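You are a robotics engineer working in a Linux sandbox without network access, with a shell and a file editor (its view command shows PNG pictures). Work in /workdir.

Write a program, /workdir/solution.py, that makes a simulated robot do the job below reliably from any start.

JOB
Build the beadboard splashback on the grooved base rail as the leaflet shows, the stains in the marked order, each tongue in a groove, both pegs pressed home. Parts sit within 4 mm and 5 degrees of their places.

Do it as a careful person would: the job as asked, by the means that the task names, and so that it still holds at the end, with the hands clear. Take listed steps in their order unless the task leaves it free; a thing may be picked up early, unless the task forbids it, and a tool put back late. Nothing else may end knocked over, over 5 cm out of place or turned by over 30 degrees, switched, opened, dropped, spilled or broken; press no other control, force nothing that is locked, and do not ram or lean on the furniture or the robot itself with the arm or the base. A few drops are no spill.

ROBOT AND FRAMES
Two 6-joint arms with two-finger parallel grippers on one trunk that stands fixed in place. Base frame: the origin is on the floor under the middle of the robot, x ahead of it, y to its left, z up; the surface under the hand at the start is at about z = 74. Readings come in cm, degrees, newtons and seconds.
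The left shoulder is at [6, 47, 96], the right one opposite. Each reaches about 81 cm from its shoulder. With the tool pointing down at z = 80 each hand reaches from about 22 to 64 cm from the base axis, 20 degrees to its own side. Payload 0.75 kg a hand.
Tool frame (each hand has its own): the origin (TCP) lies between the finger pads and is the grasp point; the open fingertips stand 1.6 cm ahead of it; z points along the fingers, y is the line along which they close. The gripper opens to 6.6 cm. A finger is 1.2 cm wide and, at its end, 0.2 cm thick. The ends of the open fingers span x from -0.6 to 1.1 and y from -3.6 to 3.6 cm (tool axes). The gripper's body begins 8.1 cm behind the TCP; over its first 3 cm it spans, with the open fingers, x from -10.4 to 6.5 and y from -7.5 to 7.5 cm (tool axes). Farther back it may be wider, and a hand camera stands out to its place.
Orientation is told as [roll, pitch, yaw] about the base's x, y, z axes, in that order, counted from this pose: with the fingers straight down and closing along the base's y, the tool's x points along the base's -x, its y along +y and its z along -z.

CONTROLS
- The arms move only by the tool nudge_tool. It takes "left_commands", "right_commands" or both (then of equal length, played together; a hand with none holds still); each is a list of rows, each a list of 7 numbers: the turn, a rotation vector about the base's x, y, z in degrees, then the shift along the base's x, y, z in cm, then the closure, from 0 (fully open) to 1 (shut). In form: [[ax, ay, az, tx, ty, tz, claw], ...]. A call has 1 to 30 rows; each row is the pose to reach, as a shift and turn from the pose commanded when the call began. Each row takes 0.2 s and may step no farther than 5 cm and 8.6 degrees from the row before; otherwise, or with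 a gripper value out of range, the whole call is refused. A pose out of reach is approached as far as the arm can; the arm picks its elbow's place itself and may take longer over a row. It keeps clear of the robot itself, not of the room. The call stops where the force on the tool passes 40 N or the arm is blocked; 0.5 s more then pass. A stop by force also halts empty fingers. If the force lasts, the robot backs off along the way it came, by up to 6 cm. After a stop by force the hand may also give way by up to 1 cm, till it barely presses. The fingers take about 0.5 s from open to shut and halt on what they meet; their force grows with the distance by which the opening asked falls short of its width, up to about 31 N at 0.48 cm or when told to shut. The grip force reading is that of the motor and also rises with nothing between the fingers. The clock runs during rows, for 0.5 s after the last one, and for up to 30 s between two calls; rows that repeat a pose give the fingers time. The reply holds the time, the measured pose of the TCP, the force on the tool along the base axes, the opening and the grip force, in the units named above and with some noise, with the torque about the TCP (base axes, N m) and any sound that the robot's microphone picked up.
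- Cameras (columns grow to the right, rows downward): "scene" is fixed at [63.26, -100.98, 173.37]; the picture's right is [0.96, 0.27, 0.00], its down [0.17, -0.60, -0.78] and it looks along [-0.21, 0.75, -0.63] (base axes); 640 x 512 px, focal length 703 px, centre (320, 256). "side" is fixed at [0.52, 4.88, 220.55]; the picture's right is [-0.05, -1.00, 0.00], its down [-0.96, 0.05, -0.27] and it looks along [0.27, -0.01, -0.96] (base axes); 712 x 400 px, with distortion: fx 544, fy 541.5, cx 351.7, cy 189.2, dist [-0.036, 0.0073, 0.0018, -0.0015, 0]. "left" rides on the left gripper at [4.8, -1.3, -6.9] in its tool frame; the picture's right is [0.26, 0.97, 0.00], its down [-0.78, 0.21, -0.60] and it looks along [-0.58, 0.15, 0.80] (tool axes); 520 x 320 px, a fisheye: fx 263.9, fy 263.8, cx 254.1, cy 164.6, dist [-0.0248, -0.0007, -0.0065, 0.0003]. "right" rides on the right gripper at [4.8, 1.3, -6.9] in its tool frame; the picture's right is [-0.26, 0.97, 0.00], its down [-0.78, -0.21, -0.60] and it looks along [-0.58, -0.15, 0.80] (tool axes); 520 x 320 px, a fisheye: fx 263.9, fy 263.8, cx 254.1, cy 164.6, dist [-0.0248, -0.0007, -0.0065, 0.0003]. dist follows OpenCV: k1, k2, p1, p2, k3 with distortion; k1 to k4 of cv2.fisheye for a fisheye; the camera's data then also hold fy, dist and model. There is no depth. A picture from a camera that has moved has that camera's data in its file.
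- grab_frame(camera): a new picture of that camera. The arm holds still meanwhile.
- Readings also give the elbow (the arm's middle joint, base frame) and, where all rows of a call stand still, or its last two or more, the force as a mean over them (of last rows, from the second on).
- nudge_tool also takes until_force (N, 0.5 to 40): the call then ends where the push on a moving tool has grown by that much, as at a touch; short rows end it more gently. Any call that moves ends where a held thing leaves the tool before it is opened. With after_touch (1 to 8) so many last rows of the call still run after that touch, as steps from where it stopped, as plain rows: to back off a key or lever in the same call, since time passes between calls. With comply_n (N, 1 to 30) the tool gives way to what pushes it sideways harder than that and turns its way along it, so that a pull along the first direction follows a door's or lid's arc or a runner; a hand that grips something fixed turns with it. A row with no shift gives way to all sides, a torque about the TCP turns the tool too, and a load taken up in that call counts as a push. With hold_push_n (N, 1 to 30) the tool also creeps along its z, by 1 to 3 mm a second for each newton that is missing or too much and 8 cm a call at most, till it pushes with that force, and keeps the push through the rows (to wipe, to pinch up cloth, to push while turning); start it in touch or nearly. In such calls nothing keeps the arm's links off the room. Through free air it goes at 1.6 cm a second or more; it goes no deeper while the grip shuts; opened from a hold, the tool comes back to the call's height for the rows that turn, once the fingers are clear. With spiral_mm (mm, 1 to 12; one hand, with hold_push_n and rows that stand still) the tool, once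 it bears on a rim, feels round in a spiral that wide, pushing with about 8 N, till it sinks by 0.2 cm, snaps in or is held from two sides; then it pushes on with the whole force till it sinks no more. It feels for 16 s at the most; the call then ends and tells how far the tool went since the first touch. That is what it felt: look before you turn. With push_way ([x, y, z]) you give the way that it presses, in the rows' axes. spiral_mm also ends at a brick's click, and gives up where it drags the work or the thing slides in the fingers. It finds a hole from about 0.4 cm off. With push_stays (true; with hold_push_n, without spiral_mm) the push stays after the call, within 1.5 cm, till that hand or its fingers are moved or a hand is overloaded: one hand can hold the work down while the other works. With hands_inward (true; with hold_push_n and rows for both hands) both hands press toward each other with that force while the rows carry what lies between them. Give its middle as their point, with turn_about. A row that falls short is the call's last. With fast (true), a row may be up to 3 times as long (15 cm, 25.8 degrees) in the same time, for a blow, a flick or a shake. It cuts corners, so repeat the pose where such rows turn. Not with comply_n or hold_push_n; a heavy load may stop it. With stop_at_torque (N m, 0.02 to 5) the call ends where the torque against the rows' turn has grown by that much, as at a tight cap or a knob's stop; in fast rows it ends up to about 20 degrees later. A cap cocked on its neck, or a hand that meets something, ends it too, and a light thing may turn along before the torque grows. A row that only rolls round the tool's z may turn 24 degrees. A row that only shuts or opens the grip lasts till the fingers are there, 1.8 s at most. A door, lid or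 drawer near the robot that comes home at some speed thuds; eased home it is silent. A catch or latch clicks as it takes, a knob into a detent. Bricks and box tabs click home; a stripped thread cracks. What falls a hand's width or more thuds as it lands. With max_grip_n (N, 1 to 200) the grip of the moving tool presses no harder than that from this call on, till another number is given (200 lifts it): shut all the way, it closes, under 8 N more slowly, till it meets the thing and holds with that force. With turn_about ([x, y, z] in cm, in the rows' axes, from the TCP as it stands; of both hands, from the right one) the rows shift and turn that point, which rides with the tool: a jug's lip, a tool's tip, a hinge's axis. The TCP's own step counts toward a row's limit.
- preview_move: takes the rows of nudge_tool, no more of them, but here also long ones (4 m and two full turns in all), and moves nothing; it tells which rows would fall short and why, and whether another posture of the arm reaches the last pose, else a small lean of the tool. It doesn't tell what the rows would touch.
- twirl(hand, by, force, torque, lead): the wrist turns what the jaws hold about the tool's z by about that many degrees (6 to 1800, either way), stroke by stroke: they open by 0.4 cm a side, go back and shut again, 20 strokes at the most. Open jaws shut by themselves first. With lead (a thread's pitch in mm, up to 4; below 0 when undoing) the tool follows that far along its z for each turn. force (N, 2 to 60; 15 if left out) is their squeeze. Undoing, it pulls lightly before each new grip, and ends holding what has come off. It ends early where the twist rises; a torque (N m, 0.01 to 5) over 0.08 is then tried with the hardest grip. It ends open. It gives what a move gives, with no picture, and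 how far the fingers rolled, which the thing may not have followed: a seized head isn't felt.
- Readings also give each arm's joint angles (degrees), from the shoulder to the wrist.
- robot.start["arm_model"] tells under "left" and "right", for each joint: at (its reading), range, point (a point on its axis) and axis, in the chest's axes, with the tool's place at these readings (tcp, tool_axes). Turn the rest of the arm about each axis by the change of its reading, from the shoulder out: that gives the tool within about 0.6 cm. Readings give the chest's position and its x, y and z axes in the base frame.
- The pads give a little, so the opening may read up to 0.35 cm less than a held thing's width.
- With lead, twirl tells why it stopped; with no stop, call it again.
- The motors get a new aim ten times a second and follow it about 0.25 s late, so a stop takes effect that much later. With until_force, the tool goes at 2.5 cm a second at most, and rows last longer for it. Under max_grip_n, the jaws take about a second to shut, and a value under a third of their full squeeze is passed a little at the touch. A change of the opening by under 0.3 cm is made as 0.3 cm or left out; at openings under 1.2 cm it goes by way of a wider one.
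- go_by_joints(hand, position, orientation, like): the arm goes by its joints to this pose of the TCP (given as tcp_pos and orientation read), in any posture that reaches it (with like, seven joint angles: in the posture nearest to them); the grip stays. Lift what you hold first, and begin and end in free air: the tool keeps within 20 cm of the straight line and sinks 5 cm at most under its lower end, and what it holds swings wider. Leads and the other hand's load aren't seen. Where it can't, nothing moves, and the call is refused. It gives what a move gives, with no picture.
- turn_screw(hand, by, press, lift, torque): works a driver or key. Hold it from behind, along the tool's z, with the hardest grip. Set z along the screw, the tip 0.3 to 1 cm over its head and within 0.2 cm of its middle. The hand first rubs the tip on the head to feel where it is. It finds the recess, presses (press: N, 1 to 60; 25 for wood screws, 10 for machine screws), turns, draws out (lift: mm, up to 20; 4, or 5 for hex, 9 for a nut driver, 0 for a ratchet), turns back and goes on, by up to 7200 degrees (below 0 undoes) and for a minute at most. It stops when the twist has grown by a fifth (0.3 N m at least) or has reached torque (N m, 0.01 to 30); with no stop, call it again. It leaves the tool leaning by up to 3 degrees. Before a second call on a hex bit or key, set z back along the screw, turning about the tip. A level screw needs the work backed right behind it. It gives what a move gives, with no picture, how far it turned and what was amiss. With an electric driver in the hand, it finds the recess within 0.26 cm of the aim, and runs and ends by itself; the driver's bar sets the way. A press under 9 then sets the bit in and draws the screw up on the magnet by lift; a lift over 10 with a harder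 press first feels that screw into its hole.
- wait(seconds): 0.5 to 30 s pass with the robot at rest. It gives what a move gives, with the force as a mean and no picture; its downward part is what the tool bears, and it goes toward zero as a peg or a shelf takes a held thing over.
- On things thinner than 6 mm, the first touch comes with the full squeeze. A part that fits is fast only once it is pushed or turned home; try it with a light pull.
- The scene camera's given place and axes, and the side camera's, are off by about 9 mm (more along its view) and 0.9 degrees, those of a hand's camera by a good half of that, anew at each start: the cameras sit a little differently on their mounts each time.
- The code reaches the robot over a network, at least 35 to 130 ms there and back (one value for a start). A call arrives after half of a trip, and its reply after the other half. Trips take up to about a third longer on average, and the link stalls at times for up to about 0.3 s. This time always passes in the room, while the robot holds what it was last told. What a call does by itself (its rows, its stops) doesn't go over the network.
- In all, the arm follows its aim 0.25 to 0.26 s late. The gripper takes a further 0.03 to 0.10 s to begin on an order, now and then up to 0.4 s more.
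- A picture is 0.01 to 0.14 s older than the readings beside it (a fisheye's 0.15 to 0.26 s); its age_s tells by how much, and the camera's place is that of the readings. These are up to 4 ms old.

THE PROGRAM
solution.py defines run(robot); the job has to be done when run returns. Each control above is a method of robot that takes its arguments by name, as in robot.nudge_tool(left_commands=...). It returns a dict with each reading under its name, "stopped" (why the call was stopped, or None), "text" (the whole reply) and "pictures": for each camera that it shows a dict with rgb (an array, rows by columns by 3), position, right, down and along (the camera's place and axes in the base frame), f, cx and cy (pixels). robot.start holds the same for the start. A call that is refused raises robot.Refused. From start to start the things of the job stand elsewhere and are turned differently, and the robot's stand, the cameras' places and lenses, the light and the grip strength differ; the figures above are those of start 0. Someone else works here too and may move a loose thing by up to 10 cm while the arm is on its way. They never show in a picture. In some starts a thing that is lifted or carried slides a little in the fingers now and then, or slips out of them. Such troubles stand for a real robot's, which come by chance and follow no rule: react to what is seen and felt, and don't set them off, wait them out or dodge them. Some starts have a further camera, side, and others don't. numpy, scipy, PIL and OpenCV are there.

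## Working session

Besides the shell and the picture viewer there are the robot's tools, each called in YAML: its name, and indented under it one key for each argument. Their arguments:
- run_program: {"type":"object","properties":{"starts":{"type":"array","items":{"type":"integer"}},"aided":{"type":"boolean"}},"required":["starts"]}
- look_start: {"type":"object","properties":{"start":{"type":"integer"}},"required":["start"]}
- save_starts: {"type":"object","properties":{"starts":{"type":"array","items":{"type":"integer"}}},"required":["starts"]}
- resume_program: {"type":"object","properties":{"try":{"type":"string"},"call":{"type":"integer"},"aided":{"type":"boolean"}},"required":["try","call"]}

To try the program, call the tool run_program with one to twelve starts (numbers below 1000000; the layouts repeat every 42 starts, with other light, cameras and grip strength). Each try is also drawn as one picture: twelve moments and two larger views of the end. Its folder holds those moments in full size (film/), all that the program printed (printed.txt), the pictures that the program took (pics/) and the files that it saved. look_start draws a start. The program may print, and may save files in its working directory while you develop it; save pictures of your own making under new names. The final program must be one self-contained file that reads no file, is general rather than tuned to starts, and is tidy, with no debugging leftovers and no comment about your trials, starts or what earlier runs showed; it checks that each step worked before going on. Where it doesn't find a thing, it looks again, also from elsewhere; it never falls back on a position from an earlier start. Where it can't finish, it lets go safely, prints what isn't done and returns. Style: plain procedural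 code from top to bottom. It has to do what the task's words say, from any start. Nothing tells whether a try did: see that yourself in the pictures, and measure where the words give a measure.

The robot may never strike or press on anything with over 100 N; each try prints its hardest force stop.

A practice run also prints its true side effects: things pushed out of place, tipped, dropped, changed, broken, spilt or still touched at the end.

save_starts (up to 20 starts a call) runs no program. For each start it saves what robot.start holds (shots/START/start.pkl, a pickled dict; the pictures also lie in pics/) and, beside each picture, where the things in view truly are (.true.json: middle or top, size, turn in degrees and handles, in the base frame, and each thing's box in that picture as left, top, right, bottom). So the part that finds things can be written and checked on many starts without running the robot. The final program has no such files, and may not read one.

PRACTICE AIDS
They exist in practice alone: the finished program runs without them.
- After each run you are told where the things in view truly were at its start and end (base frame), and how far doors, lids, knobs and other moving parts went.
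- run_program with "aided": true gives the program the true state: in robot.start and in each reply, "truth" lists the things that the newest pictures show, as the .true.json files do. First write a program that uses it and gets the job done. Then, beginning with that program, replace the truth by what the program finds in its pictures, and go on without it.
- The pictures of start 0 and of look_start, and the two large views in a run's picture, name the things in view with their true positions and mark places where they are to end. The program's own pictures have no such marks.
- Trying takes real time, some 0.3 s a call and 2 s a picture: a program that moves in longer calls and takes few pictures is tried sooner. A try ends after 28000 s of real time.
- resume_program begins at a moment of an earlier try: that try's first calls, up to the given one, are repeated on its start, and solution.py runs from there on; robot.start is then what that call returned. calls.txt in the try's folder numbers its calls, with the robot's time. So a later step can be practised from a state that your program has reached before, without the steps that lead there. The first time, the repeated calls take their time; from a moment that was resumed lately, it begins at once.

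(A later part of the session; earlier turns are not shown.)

```bash
cd /workdir; cat src/p4_vision.py src/p5_calib.py
```

```text
# ---------------------------------------------------------------- pictures

def project(lens, points):
    """Pixels of points given in the camera's frame."""
    x, y, z = points[..., 0], points[..., 1], points[..., 2]
    k = lens.get("dist")
    if lens.get("model") == "fisheye":
        radius = np.hypot(x, y) + 1e-9
        angle = np.minimum(np.arctan2(radius, z), 1.5)
        scale = angle * np.polyval([*k[3::-1], 1], angle ** 2) / radius
        x, y = x * scale, y * scale
    else:
        x, y = x / np.maximum(z, 1), y / np.maximum(z, 1)
        if k is not None:
            r2 = np.minimum(x * x + y * y, 2)
            scale = np.polyval([k[4], k[1], k[0], 1], r2)
            x, y = (x * scale + 2 * k[2] * x * y + k[3] * (r2 + 2 * x * x),
                    y * scale + 2 * k[3] * x * y + k[2] * (r2 + 2 * y * y))
    return np.stack([lens["f"] * x + lens["cx"], lens.get("fy", lens["f"]) * y + lens["cy"]], -1)


def pixels(shot, points):
    return project(shot.lens, (points - shot.T[:3, 3]) @ shot.T[:3, :3])


def sample(image, uv):
    """Bilinear values of a picture at pixels uv; zero outside it."""
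    flat = uv.reshape(-1, 2).astype(np.float32)
    padded = np.pad(flat, ((0, 512 - len(flat) % 512), (0, 0))).reshape(-1, 512, 2)
    values = cv2.remap(image, padded, None, cv2.INTER_LINEAR).reshape((-1,) + image.shape[2:])
    return values[:len(flat)].reshape(uv.shape[:-1] + image.shape[2:])


def grey_gains(rgb):
    """Channel gains that make the picture's commonest tint, that of the table, neutral."""
    small = cv2.resize(rgb.astype(np.float32), None, fx=0.25, fy=0.25, interpolation=cv2.INTER_AREA).reshape(-1, 3)
    small = small[(small.min(1) > 35) & (small.max(1) < 170)]
    tints = np.log(small[:, [0, 2]] / small[:, [1]])
    centre = np.zeros(2)
    for width in (0.12, 0.08, 0.05, 0.04, 0.03, 0.03):
        weights = np.exp(-((tints - centre) ** 2).sum(1) / (2 * width ** 2)) + 1e-9
        centre = weights @ tints / weights.sum()
    return np.exp([-centre[0], 0, -centre[1]]).astype(np.float32)


def camera_pose(picture):
    turn = Rotation.from_matrix(np.array([picture["right"], picture["down"], picture["along"]]).T)
    return pose(turn.as_matrix(), picture["position"])


def make_shot(picture, gains):
    """A picture with its camera's pose, colour features, and how much each pixel looks like wood."""
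    rgb = picture["rgb"].astype(np.float32) * gains
    soft = cv2.GaussianBlur(rgb, (0, 0), 1.0)
    warmth = (soft[..., 0] - soft[..., 2]) / (soft.sum(2) + 40)
    mix = np.array([[1 / 3, 1 / 3, 1 / 3], [1.5, 0, -1.5], [-0.5, 1, -0.5]], np.float32)
    sharp = np.zeros(warmth.shape, np.uint8)
    sharp[3:-3, 3:-3] = 1
    if picture.get("model") == "fisheye":
        rows, columns = np.indices(warmth.shape)
        sharp[np.hypot(columns - picture["cx"], rows - picture["cy"]) > 0.96 * picture["f"]] = 0
    shot = Record(lens={k: v for k, v in picture.items() if k != "rgb"}, T=camera_pose(picture), rgb=soft, sharp=sharp,
                  features=cv2.GaussianBlur(rgb, (0, 0), 0.6) @ mix.T, wood=np.clip((warmth - 0.02) / 0.05, 0, 1))
    sort_pixels(shot, np.zeros(warmth.shape, bool))
    return shot


def sort_pixels(shot, robot):
    """Finds the table's brightness, how unlike the table each pixel is, and which pixels can be used.

    Those that may show the robot cannot; for edges, only those are left out that are as dark and grey as it is.
    """
    grey = shot.rgb.mean(2)
    shot.usable = shot.sharp * ~robot
    spots = apply(state.fixture.T, grid(np.arange(-30, 30.1), np.arange(-22, 12.1), [0]))
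    uv = pixels(shot, spots[in_view(shot, spots)])
    greys = sample(grey, uv)[sample(shot.wood, uv) < 0.2]
    shot.level = level = np.percentile(greys, 60) if len(greys) > 25 else 110.0
    bright = (grey - min(1.4 * level, 0.55 * level + 115)) / min(0.3 * level, 0.3 * (255 - level))
    shot.solid = np.maximum(shot.wood, np.clip(bright, 0, 1)).astype(np.float32)
    dull = (robot & (shot.wood < 0.5) & (grey < 0.9 * level)).astype(np.uint8)
    shot.for_edges = shot.sharp * (cv2.dilate(cv2.erode(dull, np.ones((3, 3), np.uint8)), np.ones((7, 7), np.uint8)) == 0)


def solids(things):
    """All boxes of these things: inverse poses, centres, half sizes."""
    boxes = [(inv(t.T), box.mean(0), (box[1] - box[0]) / 2) for t in things for box in t.shape.boxes]
    return [np.array(column) for column in zip(*boxes)]


def first_hit(origin, rays, things):
    """How far along each ray (in lengths of the ray) the first of the things is met; infinite if none."""
    if not things:
        return np.full(len(rays), np.inf)
    inverses, centres, halves = solids(things)
    start = (inverses[:, :3, :3] @ origin + inverses[:, :3, 3] - centres)[..., None]
    way = inverses[:, :3, :3] @ rays.T + 1e-9
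    middle, half = -start / way, halves[..., None] / abs(way)
    near, far = (middle - half).max(1), (middle + half).min(1)
    return np.where((near < far) & (near > 0), near, np.inf).min(0)


def in_view(shot, points, for_edges=False):
    usable = sample(shot.for_edges if for_edges else shot.usable, pixels(shot, points))
    return (usable > 0) & ((points - shot.T[:3, 3]) @ shot.T[:3, 2] > 1)


def outline(shot, thing):
    """The visible points of a thing's outline: place, pixel, outward normal, whether the table is behind, weight."""
    eye = shot.T[:3, 3]
    S = thing.shape.samples @ thing.T[:3, :3].T
    S[:, 0] += thing.T[:3, 3]
    facing = np.einsum("nij,nj->ni", S[:, 2:], eye - S[:, 0]) > 0
    S = S[facing[:, 0] != facing[:, 1]]
    S = S[in_view(shot, S[:, 0], for_edges=True)]
    points, runs = S[:, 0], S[:, 1]
    outward = unit(np.cross(runs, points - eye))
    outward *= np.sign((outward * (S[:, 2] + S[:, 3])).sum(1))[:, None]
    uv = pixels(shot, points)
    along = (pixels(shot, points + 0.1 * runs) - uv) * 10
    normals = unit(along[:, ::-1] * [1, -1])
    normals *= np.sign(((pixels(shot, points + 0.05 * outward) - uv) * normals).sum(1))[:, None]
    distance = norm(points - eye, axis=1)
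    others = obstacles(thing) + [thing]
    clear = first_hit(eye, points + 0.07 * unit(S[:, 2] + S[:, 3]) - eye, others) > 1 - 0.02 / distance
    clear &= norm(along, axis=1) * distance / shot.lens["f"] > 0.15 * norm(runs, axis=1)
    beside = points + outward * (2.5 * distance / shot.lens["f"])[:, None] - eye
    clear &= np.isinf(first_hit(eye, beside, [thing])) | (thing.kind == "fixture")
    ground = apply(inv(state.fixture.T), eye + beside * ((TABLE - eye[2]) / np.minimum(beside[:, 2], -1e-6))[:, None])
    plain = np.isinf(first_hit(eye, beside, others)) & (abs(ground[:, 0]) < 48) & (abs(ground[:, 1] + 2) < 24)
    weights = np.minimum(norm(along, axis=1) / 4, 1)
    return points[clear], uv[clear], normals[clear], plain[clear], weights[clear]


def edge_profiles(shot, uv, normals, plain, offsets):
    """Along each normal: the picture's gradient, and how much it looks like a thing's outline (0 to 1)."""
    line = uv[:, None] + offsets[None, :, None] * normals[:, None]
    across, along = normals[:, None], normals[:, None, ::-1] * [1, -1]
    change = sum(sample(shot.features, line - across / 2 + k * along) -
                 sample(shot.features, line + across / 2 + k * along) for k in (-0.8, 0.8)) / 2
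    gradient = norm(change, axis=2)
    solid, wood = (np.clip(1.6 * (sample(image, line - 2.5 * across) - sample(image, line + 2.5 * across)), 0, 1)
                   for image in (shot.solid, shot.wood))
    likeness = gradient ** 2 / (gradient ** 2 + 50) * np.where(plain[:, None], solid, 0.3 + 0.5 * wood)
    return gradient, likeness * sample(shot.for_edges, line)


def edge_rows(shot, points, uv, normals, centre):
    """How far each outline point moves along its normal, in pixels, for a small shift and turn about centre."""
    slope = np.stack([((pixels(shot, points + 0.01 * e) - uv) * normals).sum(1) / 0.01 for e in np.eye(3)], 1)
    return np.c_[slope, np.cross(points - centre, slope)]


def best_guess(rows, likeness, weights, offsets, mean, covariance):
    """The shift and turn, drawn about mean, that lays the outline best on the edges."""
    random = np.random.default_rng(len(rows))
    step = offsets[1] - offsets[0]
    centre, spread, stiffness = mean, covariance, inv(covariance)
    for _ in range(7):
        blur = max(1.0, 0.25 * np.sqrt(np.mean(((rows @ spread) * rows).sum(1))))
        table = cv2.GaussianBlur(likeness.astype(np.float32), (0, 0), blur / step, sigmaY=0.01,
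                                 borderType=cv2.BORDER_CONSTANT) * (weights * blur)[:, None]
        guesses = centre + random.normal(size=(700, 6)) @ np.linalg.cholesky(spread).T
        columns = np.clip(np.rint((guesses @ rows.T - offsets[0]) / step), 0, len(offsets) - 1).astype(int)
        scores = table[np.arange(len(rows)), columns].sum(1)
        scores -= 0.004 * weights.sum() * (((guesses - mean) @ stiffness) * (guesses - mean)).sum(1)
        best = guesses[np.argsort(-scores)[:35]]
        centre, spread = best.mean(0), 0.9 * np.cov(best.T) + 0.1 * spread
    return centre


def fit_outline(shots, thing, mover, covariance):
    """Moves mover (the thing, or the shot's camera) until the thing's outline lies on the pictures' edges.

    Returns the share of the outline that found an edge, its length, and the normal equations of the edges.
    """
    sign = 1 if mover is thing else -1
    expected, stiffness = mover.T.copy(), inv(covariance)
    result = Record(share=0.0, length=0.0, H=np.zeros((6, 6)), g=np.zeros(6))
    for stage, reach in enumerate((None, None, 4.0, 2.5, 2.0)):
        seen = [(shot, *outline(shot, thing)) for shot in shots]
        seen = [entry for entry in seen if len(entry[1])]
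        if sum(len(entry[1]) for entry in seen) < 8:
            return result
        rows = sign * np.concatenate([edge_rows(s, P, uv, n, mover.T[:3, 3]) for s, P, uv, n, _, _ in seen])
        weights = np.concatenate([entry[5] for entry in seen])
        if reach is None:
            spread = covariance * (1.0, 0.15)[stage]
            doubt = np.sqrt(np.mean(((rows @ spread) * rows).sum(1)))
            if doubt < 1.2:
                continue
            offsets = np.linspace(-1, 1, 81) * min(3.5 * doubt + 3, 70)
        else:
            offsets = np.arange(-reach - 0.5, reach + 0.6, 0.5)
        profiles = [edge_profiles(s, uv, n, plain, offsets) for s, _, uv, n, plain, _ in seen]
        gradient, likeness = (np.concatenate(column) for column in zip(*profiles))
        if reach is None:
            mover.T = nudged(mover.T, best_guess(rows, likeness, weights, offsets, np.zeros(6), spread))
            continue
        peaks = (gradient[:, 1:-1] >= gradient[:, :-2]) & (gradient[:, 1:-1] > gradient[:, 2:])
        merit = peaks * likeness[:, 1:-1] * np.sqrt(gradient[:, 1:-1]) * np.exp(-(offsets[1:-1] / reach) ** 2)
        index, column = np.arange(len(rows)), merit.argmax(1) + 1
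        before, peak, after = (gradient[index, column + k] for k in (-1, 0, 1))
        found = offsets[column] + np.clip(0.25 * (before - after) / np.minimum(before - 2 * peak + after, -1e-6), -1, 1)
        trust = likeness[index, column] * (merit.max(1) > 0)
        move, away = np.zeros(6), gap(mover.T, expected)
        for _ in range(5):
            misses = rows @ move - found
            pull = weights * trust / (1 + (misses / (0.3 * reach)) ** 2) ** 2 / 0.7 ** 2
            result.H = rows.T @ (rows * pull[:, None])
            move -= np.linalg.solve(result.H + stiffness, rows.T @ (pull * misses) + stiffness @ (away + move))
        mover.T = nudged(mover.T, move)
        misses = rows @ move - found
        result.g = rows.T @ (pull * misses)
        result.length = weights.sum()
        near = abs(misses) < np.clip(0.1 * norm(rows[:, :3], axis=1), 1, 1.6)
        result.share = weights[near & (trust > 0.12)].sum() / result.length
    return result


def spread_of(T, shifts, turns):
    """Covariance in the base's axes from standard deviations (cm, degrees) along the axes of T."""
    axes = np.kron(np.eye(2), T[:3, :3])
    return axes @ np.diag(np.r_[shifts, np.multiply(turns, DEG)] ** 2) @ axes.T


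# ---------------------------------------------------------------- where the hands truly are
# Each arm has a list of corrections, fitted to its camera's pictures of the rail and the racks:
# base (6), camera mount (6), and for each joint an offset, a give under gravity and two waves.

CORRECTION_DOUBT = np.r_[1.6, 1.6, 0.4, np.array([0.3, 0.3, 1.2]) * DEG, 0.35, 0.35, 0.6, np.full(3, 0.25 * DEG),
                         np.array([1, 1.5, 1.5, 2, 2, 2]) * DEG, np.array([0.01, 0.15, 0.15, 1, 1, 0.01]) * DEG,
                         np.full(12, 0.4 * DEG)]
PICTURE_NOISE = np.diag(np.r_[np.full(3, 0.04), np.full(3, 0.09 * DEG)] ** 2)


def joint_errors(arm, u, corrections):
    offset, give, sine, cosine = corrections[12:].reshape(4, 6)
    return offset + give * gravity_torque(arm, u) + sine * np.sin(u) + cosine * np.cos(u)


def base_error(arm, corrections):
    return shift(*arm.shoulder) @ twist(corrections[:6]) @ shift(*-arm.shoulder)


def true_links(arm, u, corrections=None):
    corrections = arm.corrections if corrections is None else corrections
    base = base_error(arm, corrections)
    return [base @ frame for frame in links(arm, u + joint_errors(arm, u, corrections))]


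def tool_pose(arm):
    return true_links(arm, arm.joints)[-1]


def camera_mount(arm, corrections=None):
    return arm.mount @ twist((arm.corrections if corrections is None else corrections)[6:12])


def solve(arm, T):
    """Joint readings at which the tool is truly at T."""
    goal = joints_for(arm, inv(base_error(arm, arm.corrections)) @ T)
    return goal - joint_errors(arm, goal - joint_errors(arm, goal, arm.corrections), arm.corrections)


def camera_slopes(arm, u):
    """Camera poses for an array of joint readings, and their change with each correction."""
    def cameras(corrections):
        return true_links(arm, u, corrections)[-1] @ camera_mount(arm, corrections)

    now = cameras(arm.corrections)
    moved = np.stack([cameras(arm.corrections + 1e-5 * e) for e in np.eye(len(arm.corrections))], 1)
    turn = moved[..., :3, :3] @ np.swapaxes(now[:, None, :3, :3], -1, -2)
    slopes = np.concatenate([moved[..., :3, 3] - now[:, None, :3, 3], turn[..., [2, 0, 1], [1, 2, 0]]], -1)
    return now, np.swapaxes(slopes, 1, 2) / 1e-5


def calibrate(arm):
    """Fits the arm's corrections to all its sightings so far."""
    for _ in range(3 if len(arm.sightings) < 6 else 1):
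        H = np.diag(CORRECTION_DOUBT ** -2.0)
        g = H @ arm.corrections
        H[6:12, 6:12] += arm.finger_fit.H
        g[6:12] += arm.finger_fit.H @ (arm.corrections[6:12] - arm.finger_fit.mount)
        poses, slopes = camera_slopes(arm, np.array([s.joints for s in arm.sightings]))
        for sighting, T, J in zip(arm.sightings, poses, slopes):
            miss = gap(T, sighting.T)
            weight = 1 if sighting is arm.sightings[-1] else 1 / (1 + miss @ sighting.H @ miss / 60)
            H += weight * J.T @ sighting.H @ J
            g += weight * J.T @ (sighting.H @ miss + sighting.g)
        arm.covariance = inv(H)
        arm.corrections = arm.corrections - arm.covariance @ g


def register(arm, shot):
    """Finds the camera's true pose from the rail and the racks, and learns from it."""
    poses, slopes = camera_slopes(arm, shot.joints[None])
    shot.T = poses[0]
    fit = fit_outline([shot], state.fixture, shot, slopes[0] @ arm.covariance @ slopes[0].T + 2 * PICTURE_NOISE)
    arm.sightings = [sighting for sighting in arm.sightings if sighting.joints is not shot.joints]
    if fit.share < 0.45 or fit.length < 25:
        shot.T = poses[0]
        return
    soften = inv(np.eye(6) + fit.H @ PICTURE_NOISE)
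    arm.sightings.append(Record(joints=shot.joints, T=shot.T, H=soften @ fit.H, g=soften @ fit.g))
    calibrate(arm)


FINGER_LINES = [((0.87, 0.24, 1.6), (1.7, 1.96, -2.5), np.linspace(0.06, 0.85, 24)),
                ((0.6, 0, 1.6), (-0.11, 0, 1.6), np.linspace(0.25, 0.75, 5)),
                ((-0.11, 0, 1.6), (-1.58, 0.41, -2.5), np.linspace(0.06, 0.95, 24))]


def fit_fingers(arm, shots):
    """Finds how the camera sits on the hand from the dark, open fingers in its pictures."""
    grey = np.mean([shot.features[..., 0] for shot in shots], 0)
    light = np.mean([np.log(shot.features[..., 0] + 25) for shot in shots], 0)
    view = Record(lens=shots[0].lens, T=arm.mount)
    lines = np.array([(np.add(a, f * np.subtract(b, a)), np.subtract(b, a), (0.2, 0.65, -0.45))
                      for a, b, fractions in FINGER_LINES for f in fractions])
    lines[:, [0, 2], 1] += OPENING / 2
    points, runs, middles = np.concatenate([lines, lines * [1, -1, 1]]).transpose(1, 0, 2)

    def seen():
        uv = pixels(view, points)
        normals = unit((pixels(view, points + 0.01 * runs) - uv)[:, ::-1] * [1, -1])
        return uv, normals * np.sign(((uv - pixels(view, middles)) * normals).sum(1))[:, None]

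    steps = np.arange(-1.3, 1.31, 0.1)
    guesses = grid(steps, steps, np.arange(-2, 2.1, 0.2))
    uv, normals = project(view.lens, apply(inv(view.T), points) - guesses[:, None]), seen()[1]
    soft = cv2.GaussianBlur(light, (0, 0), 1.2)
    inside, outside = sample(soft, uv - 2.5 * normals), sample(soft, uv + 2.5 * normals)
    scores = (np.clip(outside - inside, -0.3, 0.3) * (inside > 1) * (outside > 1)).sum(1)
    mount = np.r_[guesses[np.argmax(scores - 0.3 * (guesses ** 2).sum(1))], 0, 0, 0]
    stiffness = np.diag(CORRECTION_DOUBT[6:12] ** -2.0)
    for reach in (6, 4, 3, 2, 2, 2):
        view.T = arm.mount @ twist(mount)
        uv, normals = seen()
        offsets = np.arange(-reach - 1, reach + 1.1, 0.5)
        line = uv[:, None] + offsets[None, :, None] * normals[:, None]
        rise, slope = (sample(im, line[:, 2:]) - sample(im, line[:, :-2]) for im in (light, grey))
        index, column = np.arange(len(uv)), rise[:, 1:-1].argmax(1) + 1
        before, peak, after = (slope[index, column + k] for k in (-1, 0, 1))
        found = offsets[column + 1] + np.clip(0.25 * (before - after) / np.minimum(before - 2 * peak + after, -1e-6), -1, 1)
        rows = -edge_rows(view, points, uv, normals, view.T[:3, 3]) @ np.kron(np.eye(2), view.T[:3, :3])
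        pull = np.clip(rise[index, column] / 0.1, 0, 1) ** 2 * (uv[:, 1] < len(grey) - 8)
        pull = pull / (1 + (found / (0.4 * reach)) ** 2) ** 2
        H = rows.T @ (rows * pull[:, None])
        mount = mount + np.linalg.solve(H + stiffness, rows.T @ (pull * found) - stiffness @ mount)
    H = inv(np.eye(6) + H @ np.diag(np.r_[np.full(3, 0.04), np.full(3, 0.3 * DEG)] ** 2)) @ H
    return Record(mount=mount, H=H, share=np.mean(abs(found) < 1))


def begin_calibration(arm, picture):
    arm.gains = grey_gains(picture["rgb"])
    arm.mount = inv(links(arm, arm.joints)[-1]) @ camera_pose(picture)
    arm.corrections = np.zeros(len(CORRECTION_DOUBT))
    arm.covariance = np.diag(CORRECTION_DOUBT ** 2)
    arm.finger_fit = Record(mount=np.zeros(6), H=np.zeros((6, 6)))
    arm.sightings = []


FINGER_SECTIONS = ((1.7, (-0.3, 0.95), (0, 0.3)), (-2.5, (-1.65, 1.8), (0, 2.05)),
                   (-3.6, (-2.3, 2.3), (-0.2, 3.6)), (-5.5, (-3.6, 2.8), (-0.2, 4.2)), (-8, (-6, 2), (-0.2, 5)))


def own_fingers(arm, shot):
    """Which pixels the hand's own fingers cover."""
    into_camera = inv(camera_mount(arm))
    covered = np.zeros_like(shot.usable)
    for side in (-1, 1):
        rings = [grid(xs, side * (arm.width / 2 + np.array(ys)), [z]) for z, xs, ys in FINGER_SECTIONS]
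        for a, b in zip(rings, rings[1:]):
            corners = np.concatenate([a + (b - a) * f for f in (0, 0.33, 0.67, 1)])
            uv = project(shot.lens, apply(into_camera, corners)).round().astype(np.int32)
            cv2.fillConvexPoly(covered, cv2.convexHull(uv), 1)
    return cv2.dilate(covered, np.ones((7, 7), np.uint8)) > 0
```

```bash
cd /workdir; cat src/p6_motion.py src/p7_look.py
```

```text
# ---------------------------------------------------------------- room to move

FINGER_TAPER = np.array([(-7.5, -3, 3, 2.8), (-5.5, -2.7, 2.7, 2.6), (-2.5, -1.6, 1.7, 2.0), (1.6, -0.25, 0.9, 0.25)])
AMPLE = 3.0
TABLE_HALF_WIDTH = 60.0
ROBOT_STAND = Record(boxes=np.array([[(-20, -58, 70), (18.2, 58, 83.2)]]))


def hand_balls(arm, opening):
    """Balls (x, y, z, radius) in the tool's frame that cover the hand."""
    balls = [(4.8, -1.3 * arm.side, -6.9, 2.2), (0, 0, -12, 4.4), (0, 0, -16, 4.4), (0, 0, -20, 4.4)]
    for z in (1.6, 0.7, -0.3, -1.4, -2.5, -4, -5.5, -7):
        low, high, thick = (np.interp(z, FINGER_TAPER[:, 0], FINGER_TAPER[:, k]) for k in (1, 2, 3))
        balls += [(x, side * (opening / 2 + y), z, 0) for x in np.linspace(low, high, 2 if z > -2 else 3)
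                  for y in (0, thick) for side in (-1, 1)]
    return np.r_[balls, grid([-1.6, 1.6], np.linspace(-6.2, 6.2, 6), [-9.2], [2]),
                 grid([-8.8, -6.8, -4.6], [-0.9, 0.9], [-11.4, -9.1], [2.1])]


def hand_shape(arm, opening):
    half, camera = opening / 2, -1.3 * arm.side
    return Record(boxes=np.array([(-1.4, 1.5, -half - 1.4, half + 1.4, -1, 1.6),
                                  (-2.7, 2.7, -half - 2.6, half + 2.6, -7.5, -1), (-3, 3, -7.5, 7.5, -11, -7.5),
                                  (-3.6, 3.6, -3.6, 3.6, -23, -8), (-10.4, -3, -2.3, 2.3, -13, -7.5),
                                  (3, 6.5, camera - 1.6, camera + 1.6, -9, -5.3)]).reshape(-1, 3, 2).transpose(0, 2, 1))


def body_of(arm):
    """The hand, forearm and upper arm as things."""
    frames = true_links(arm, arm.joints)
    limb = Record(boxes=np.array([[(-4, -4, -3), (4.5, 4, 33)]]))
    return [Record(T=frames[6], shape=hand_shape(arm, arm.width)), Record(T=frames[2], shape=limb),
            Record(T=frames[1] @ spin(1, arm.crank), shape=limb)]


def other(arm):
    return state.arms[arm is state.arms[0]]


def room(points, radii, things):
    """For each set of balls (sets by balls by 3), their least distance from the things, up to AMPLE."""
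    least = np.full(len(points), AMPLE)
    for thing in things:
        boxes = thing.shape.boxes
        low, high = boxes[:, 0].min(0), boxes[:, 1].max(0)
        extent = abs(thing.T[:3, :3]) @ (high - low) / 2 + AMPLE
        sets, balls = np.nonzero((abs(points - apply(thing.T, (low + high) / 2)) < extent + radii[:, None]).all(2))
        local = apply(inv(thing.T), points[sets, balls])[:, None]
        beyond = np.maximum(boxes[:, 0] - local, local - boxes[:, 1])
        distance = norm(np.maximum(beyond, 0), axis=2) + np.minimum(beyond.max(2), 0)
        np.minimum.at(least, sets, distance.min(1) - radii[balls])
    return least


def clearance(arm, path, opening, things, carried=()):
    """The least distance of the arm, and of points that it carries, from the things and the table, pose by pose."""
    frames = true_links(arm, path)
    hand, fore = hand_balls(arm, opening), grid([0], [0], np.arange(2, 29, 4), [4.2])
    hand = np.r_[hand, np.c_[np.reshape(carried, (-1, 3)), np.zeros(len(carried))]]
    points = np.concatenate([apply(frames[6], hand[:, :3]), apply(frames[2], fore[:, :3])], 1)
    radii = np.r_[hand[:, 3], fore[:, 3]]
    sideways = abs((points[:, :len(hand)] - state.fixture.T[:3, 3]) @ state.fixture.T[:3, 0]) + hand[:, 3]
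    stand = Record(T=base_error(arm, arm.corrections), shape=ROBOT_STAND)
    return np.minimum.reduce([room(points, radii, [*things, stand]), (points[..., 2] - radii).min(1) - TABLE + 0.2,
                              TABLE_HALF_WIDTH - sideways.max(1)])


def free_way(arm, path, opening=0.0):
    """Clearance along a path for the arm as it is now (or opened wider), with what it holds, from everything else."""
    carried = apply(arm.grip, arm.held.shape.skin) if arm.held else ()
    return clearance(arm, path, max(arm.width, opening), obstacles(arm.held) + body_of(other(arm)), carried)


def joint_line(corners):
    """Joint readings along straight lines through the corners, at most some 2 cm apart at the hand."""
    counts = np.ceil(abs(np.diff(corners, axis=0)) @ [60, 55, 45, 25, 30, 12] / 2).astype(int)
    return np.concatenate([np.linspace(a, b, count, endpoint=False)
                           for a, b, count in zip(corners, corners[1:], counts)] + [corners[-1:], corners[-1:]])


def ways_out(arm, u):
    """The joint readings u, and those from which the tool is drawn back or up by a few cm with the most room."""
    tool = true_links(arm, u)[-1]
    moves = grid((-7, 0, 7), (-7, 0, 7), (0, 5, 10)) - 3 * tool[:3, 2]
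    outs = solve(arm, np.array([shift(*move) @ tool for move in moves]))
    outs = outs[np.isfinite(strain(outs)) & (abs(outs - u).max(1) < 45 * DEG)]
    least = sum(free_way(arm, u + share * (outs - u)) for share in (0.25, 0.5, 1)) if len(outs) else []
    return np.r_[[u], outs[np.argsort(least)[:-4:-1]]]


def find_route(arm, goal):
    """A short path of joint readings to goal that keeps clear of everything, or None."""
    random = np.random.default_rng(1)
    start = arm.joints
    ends = free_way(arm, np.array([start, goal]))
    if ends[1] < min(ends[0], 0) - 0.5:
        return None
    exits, entries = ways_out(arm, start), ways_out(arm, goal)
    routes = [np.array([start, a, b, goal]) for a in exits for b in entries]
    for size in np.geomspace(0.15, 1.2, 400):
        a, b = random.choice(exits), random.choice(entries)
        vias = a + np.sort(random.uniform(-0.1, 1.1, (2, 1)), 0) * (b - a)
        vias += size * (random.normal(size=(2, 6)) * [0.3, 0.25, 0.3, 0.4, 0.4, 0.4] + [0, -0.4, 0.1, 0, 0, 0])
        routes.append(np.r_[[start, a], np.clip(vias, JOINT_LOW + 0.05, JOINT_HIGH - 0.05), [b, goal]])
    tight = None
    for corners in sorted(routes, key=lambda c: norm(np.diff(c, axis=0) * [3, 3, 2, 1, 1, 1], axis=1).sum()):
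        path = joint_line(corners)
        steps = np.arange(len(path))
        ample, least = (np.minimum(most, np.minimum(ends[0] + growth * steps, ends[1] + growth * steps[::-1]) - 0.3)
                        for most, growth in ((2.2, 0.2), (1.0, 0.05)))
        need = least if tight is None else ample
        if (free_way(arm, path[::5]) >= need[::5]).all():
            free = free_way(arm, path)
            if (free >= ample).all():
                return path
            if tight is None and (free >= least).all():
                tight = path
    return tight


# ---------------------------------------------------------------- moving

class Setback(Exception):
    """Raised when a step has not gone as planned and has to be begun anew."""


def take_in(reply):
    """Notes a reply's readings, and moves what is held along with the hands."""
    for arm in state.arms:
        take_reading(arm, reply)
        if arm.held:
            arm.held.T = tool_pose(arm) @ arm.grip


def send(arms, paths, touching=False, **options):
    """One call that takes the arms through joint readings, a row each."""
    commands, ends = {}, []
    for arm, path in zip(arms, paths):
        if not np.isfinite(path).all():
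            raise Setback("a pose is out of reach")
        origin, slack, rows = links(arm, arm.command)[-1], arm.slack, []
        for before, u in zip(np.r_[[arm.aim], path], path):
            slack = np.clip(slack + (u - before) / (0.1 * DEG), -1, 1)
            command = u + lag(arm, u, slack)
            move = gap(links(arm, command)[-1], origin)
            rows.append([*(move[3:] / DEG).tolist(), *move[:3].tolist(), 1 - arm.opening / OPENING])
        commands[arm.name + "_commands"] = rows
        ends.append((path[-1], command, slack))
    reply = state.robot.nudge_tool(**commands, **options)
    take_in(reply)
    fell_short = False
    for arm, end in zip(arms, ends):
        arm.aim, arm.command, arm.slack = end
        far_off = not touching and abs(arm.joints - arm.aim).max() > 3 * DEG
        if reply["stopped"] or options or far_off:
            arm.slack = np.zeros(6)
            arm.aim, arm.command = arm.joints, arm.joints + lag(arm, arm.joints, arm.slack)
        elif not touching:
            arm.command += 0.5 * (arm.joints - arm.aim)
        fell_short |= far_off
    for arm in arms:
        if arm.held and arm.opening == 0 and arm.width < 0.25:
            raise Setback(f"the {arm.held.kind} slipped out of the fingers")
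    if (reply["stopped"] or fell_short) and not touching:
        raise Setback("the arm did not get where it was sent")
    return reply


def glide(arms, paths, pace=3.5, touching=False):
    """Takes the arms along paths of joint readings, easing in and out, at most pace cm a row."""
    paths = [np.r_[[arm.aim], path] for arm, path in zip(arms, paths)]
    if not np.isfinite(paths).all():
        raise Setback("a pose is out of reach")
    steps = []
    for arm, path in zip(arms, paths):
        tools = links(arm, path)[-1]
        moves = np.array([gap(B, A) for A, B in zip(tools, tools[1:])])
        steps += [norm(moves[:, :3], axis=1) / pace, norm(moves[:, 3:], axis=1) / (1.9 * DEG * pace),
                  abs(np.diff(path, axis=0)).max(1) / (2.5 * DEG * pace)]
    progress = np.r_[0, np.cumsum(np.max(steps, 0) + 1e-6)]
    calls = int(np.ceil(progress[-1] / 22))
    for call in range(calls):
        share = np.linspace(0, 1, 2 + int(1.3 * progress[-1] / calls))[1:]
        marks = (call + 0.5 * share + 0.25 * (1 - np.cos(np.pi * share))) * progress[-1] / calls
        reply = send(arms, [np.stack([np.interp(marks, progress, u) for u in path.T], 1) for path in paths], touching)
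    return reply


def resting_joints(arm):
    return np.array([-18 * arm.side, -8, 85, 0, 85, 0]) * DEG


def travel(arm, goal):
    """Takes the arm through free air to these joint readings; if need be, empty hands go up and aside first."""
    if not np.isfinite(goal).all():
        raise Setback("a pose is out of reach")
    path = find_route(arm, goal)
    for mover in (other(arm), arm):
        if path is None and not (mover.held and mover is not arm):
            aside = find_route(mover, resting_joints(mover))
            if aside is not None:
                glide([mover], [aside[1:]])
                path = find_route(arm, goal)
    if path is None:
        raise Setback(f"the {arm.name} arm finds no free way")
    glide([arm], [path[1:]])


def rest(arm):
    """Takes the arm up and aside."""
    if abs(arm.joints - resting_joints(arm)).max() > 3 * DEG:
        travel(arm, resting_joints(arm))


def aimed_pose(arm):
    return true_links(arm, arm.aim)[-1]


def straight(arms, goals, pace=1.0, touching=False):
    """Moves the tools along straight lines to their goals."""
    count = max(len(between(aimed_pose(arm), goal)) for arm, goal in zip(arms, goals))
    lines = [np.array([nudged(aimed_pose(arm), f * gap(goal, aimed_pose(arm))) for f in np.linspace(0, 1, count)[1:]])
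             for arm, goal in zip(arms, goals)]
    return glide(arms, [solve(arm, line) for arm, line in zip(arms, lines)], pace, touching)


def set_fingers(arms, opening):
    if any(arm.opening != opening for arm in arms):
        for arm in arms:
            arm.opening = opening
        send(arms, [arm.aim[None] for arm in arms], touching=True)


# ---------------------------------------------------------------- looking

def cover(shot, things, margin):
    """Which pixels these things cover, grown by margin."""
    mask = np.zeros_like(shot.usable)
    for thing in things:
        for low, high in thing.shape.boxes + [[-margin], [margin]]:
            long = np.argmax(high - low)
            cuts = np.linspace(low[long], high[long], 2 + int((high - low)[long] / 5))
            for a, b in zip(cuts, cuts[1:]):
                low[long], high[long] = a, b
                points = apply(inv(shot.T) @ thing.T, grid(*np.linspace(low, high, 3).T))
                points = points[points[:, 2] > 0.3 * norm(points, axis=1)]
                if len(points) > 2:
                    cv2.fillConvexPoly(mask, cv2.convexHull(project(shot.lens, points).round().astype(np.int32)), 1)
    return mask > 0


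def hand_shot(arm, picture):
    shot = make_shot(picture, arm.gains)
    arm.joints = shot.joints = joints_for(arm, shot.T @ inv(arm.mount))
    shot.T = tool_pose(arm) @ camera_mount(arm)
    shot.other_arm = cover(shot, body_of(other(arm)), 0.3)
    sort_pixels(shot, own_fingers(arm, shot) | shot.other_arm)
    register(arm, shot)
    if arm.held:
        arm.held.T = tool_pose(arm) @ arm.grip
        shot.T = tool_pose(arm) @ camera_mount(arm)
    return shot


def is_gone(shot, thing):
    """Whether the picture shows bare table where the thing should lie."""
    box = thing.shape.boxes[0]
    points = apply(thing.T, box.mean(0) + 0.8 * np.linspace(-0.5, 0.5, 9)[:, None] * (box[1] - box[0]) * (np.ptp(box, axis=0) > 5))
    eye = shot.T[:3, 3]
    seen = in_view(shot, points) & (first_hit(eye, points - eye, obstacles(thing)) > 1) & (norm(points - eye, axis=1) < 40)
    solid = sample(cv2.dilate(shot.solid, np.ones((7, 7), np.uint8)), pixels(shot, points))
    return (solid[seen] < 0.2).sum() > 2


def take_shot(arm):
    """A picture from the hand's camera, with its true pose; things that it shows to have been moved count as lost."""
    time.sleep(0.3)
    shot = hand_shot(arm, state.robot.grab_frame(camera=arm.name)["pictures"][arm.name])
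    for thing in state.things:
        if thing.where == "table" and is_gone(shot, thing):
            thing.where = "lost"
    return shot


def frames_along(ways):
    """Poses whose z axes point along these ways."""
    ways = unit(np.asarray(ways, float))
    return spin(2, np.arctan2(ways[..., 1], ways[..., 0])) @ spin(1, np.arccos(ways[..., 2]))


def line_of_sight(arm):
    """The way, in the tool's axes, in which the camera sees past the fingers and what they hold."""
    ways = unit(np.array([(-0.34, 0.09 * arm.side, 0.94), (-0.25, 0.5, 0.9), (-0.25, -0.5, 0.9)]))
    if not arm.held:
        return ways[0]
    rays = unit(apply(arm.grip, arm.held.shape.skin) - camera_mount(arm)[:3, 3])
    return ways[(ways @ rays.T).max(1).argmin()]


def viewpoint(arm, target, toward, distance, subject=None):
    """Joint readings from which the camera sees target, as nearly as may be from the side that toward points to."""
    random = np.random.default_rng(2)
    ways = unit(unit(np.array(toward, float)) + random.normal(size=(90, 3)) * np.linspace(0, 0.8, 90)[:, None])
    ranges = distance * np.exp((0.5 + random.normal(size=90)) * np.linspace(0, 0.35, 90)).clip(0.8, None)
    rolls = spin(2, np.arange(16) * np.pi / 8) @ inv(frames_along(line_of_sight(arm)))
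    tools = frames_along(-ways)[:, None] @ rolls
    eyes = target + ranges[:, None] * ways
    tools[..., :3, 3] = eyes[:, None] - tools[..., :3, :3] @ camera_mount(arm)[:3, 3]
    u = solve(arm, tools)
    hidden = first_hit(target, eyes - target, obstacles(subject, state.fixture) + body_of(other(arm))) < 1
    costs = 3 * norm(ways - ways[0], axis=1) + 3 * abs(np.log(ranges / distance)) + 5 * hidden
    costs = (costs[:, None] + strain(u) + 0.25 * np.nan_to_num(norm(u - arm.joints, axis=2))).ravel()
    u = u.reshape(-1, 6)[np.argsort(costs)[:min(300, np.isfinite(costs).sum())]]
    for group in np.array_split(u, 10):
        free = np.nonzero(free_way(arm, group, 0 if arm.held else OPENING) > 2.5)[0]
        if len(free):
            return group[free[0]]
    if distance > 45:
        raise Setback(f"the {arm.name} camera finds no place to look from")
    return viewpoint(arm, target, toward, 1.5 * distance, subject)


def nearer_arm(point):
    return state.arms[int(point[1] < 0)]


def look_at(arm, target, toward, distance=22.0, subject=None):
    """A picture of target, from the side that toward (in the panel's axes) points to."""
    travel(arm, viewpoint(arm, target, state.fixture.T[:3, :3] @ toward, distance, subject))
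    if not arm.held and arm.opening < OPENING:
        set_fingers([arm], OPENING)
    return take_shot(arm)


def spread_about(T, shifts, turns, thing):
    """Covariance of a thing's pose when it shifts and turns by these deviations about the frame T."""
    lever = np.eye(6)
    lever[:3, 3:] = np.cross(np.eye(3), thing.T[:3, 3] - T[:3, 3]).T
    return lever @ spread_of(T, shifts, turns) @ lever.T


def look_over_half(arm):
    """Pictures of the arm's half of the table, from above and from the front."""
    rest(other(arm))
    views = ((20, -10, (0, -0.2, 1)), (28, -14, (0.4, -0.4, 1)), (24, 4, (0.2, -0.1, 1)),
             (8, 6, (0.4, -0.2, 1)), (4, -12, (0.3, 0, 1)), (12, -2, (0.1, -1, 0.8)))
    return [look_at(arm, in_panel(-arm.side * x, y)[:3, 3], np.multiply(toward, (-arm.side, 1, 1)), 32) for x, y, toward in views]


def look_over_table():
    return [shot for arm in state.arms for shot in look_over_half(arm)]


def survey():
    """Takes each camera over its half of the table, and learns from that where the hands truly are."""
    firsts = [hand_shot(arm, state.robot.start["pictures"][arm.name]) for arm in state.arms]
    shots = []
    for arm, first in zip(state.arms, firsts):
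        own = [first] + look_over_half(arm)
        if len(arm.sightings) < 3:
            raise GiveUp(f"the {arm.name} camera does not find the rail")
        arm.finger_fit = fit_fingers(arm, own)
        calibrate(arm)
        for shot in own:
            sort_pixels(shot, own_fingers(arm, shot) | shot.other_arm)
            register(arm, shot)
        shots += own
    return shots
```

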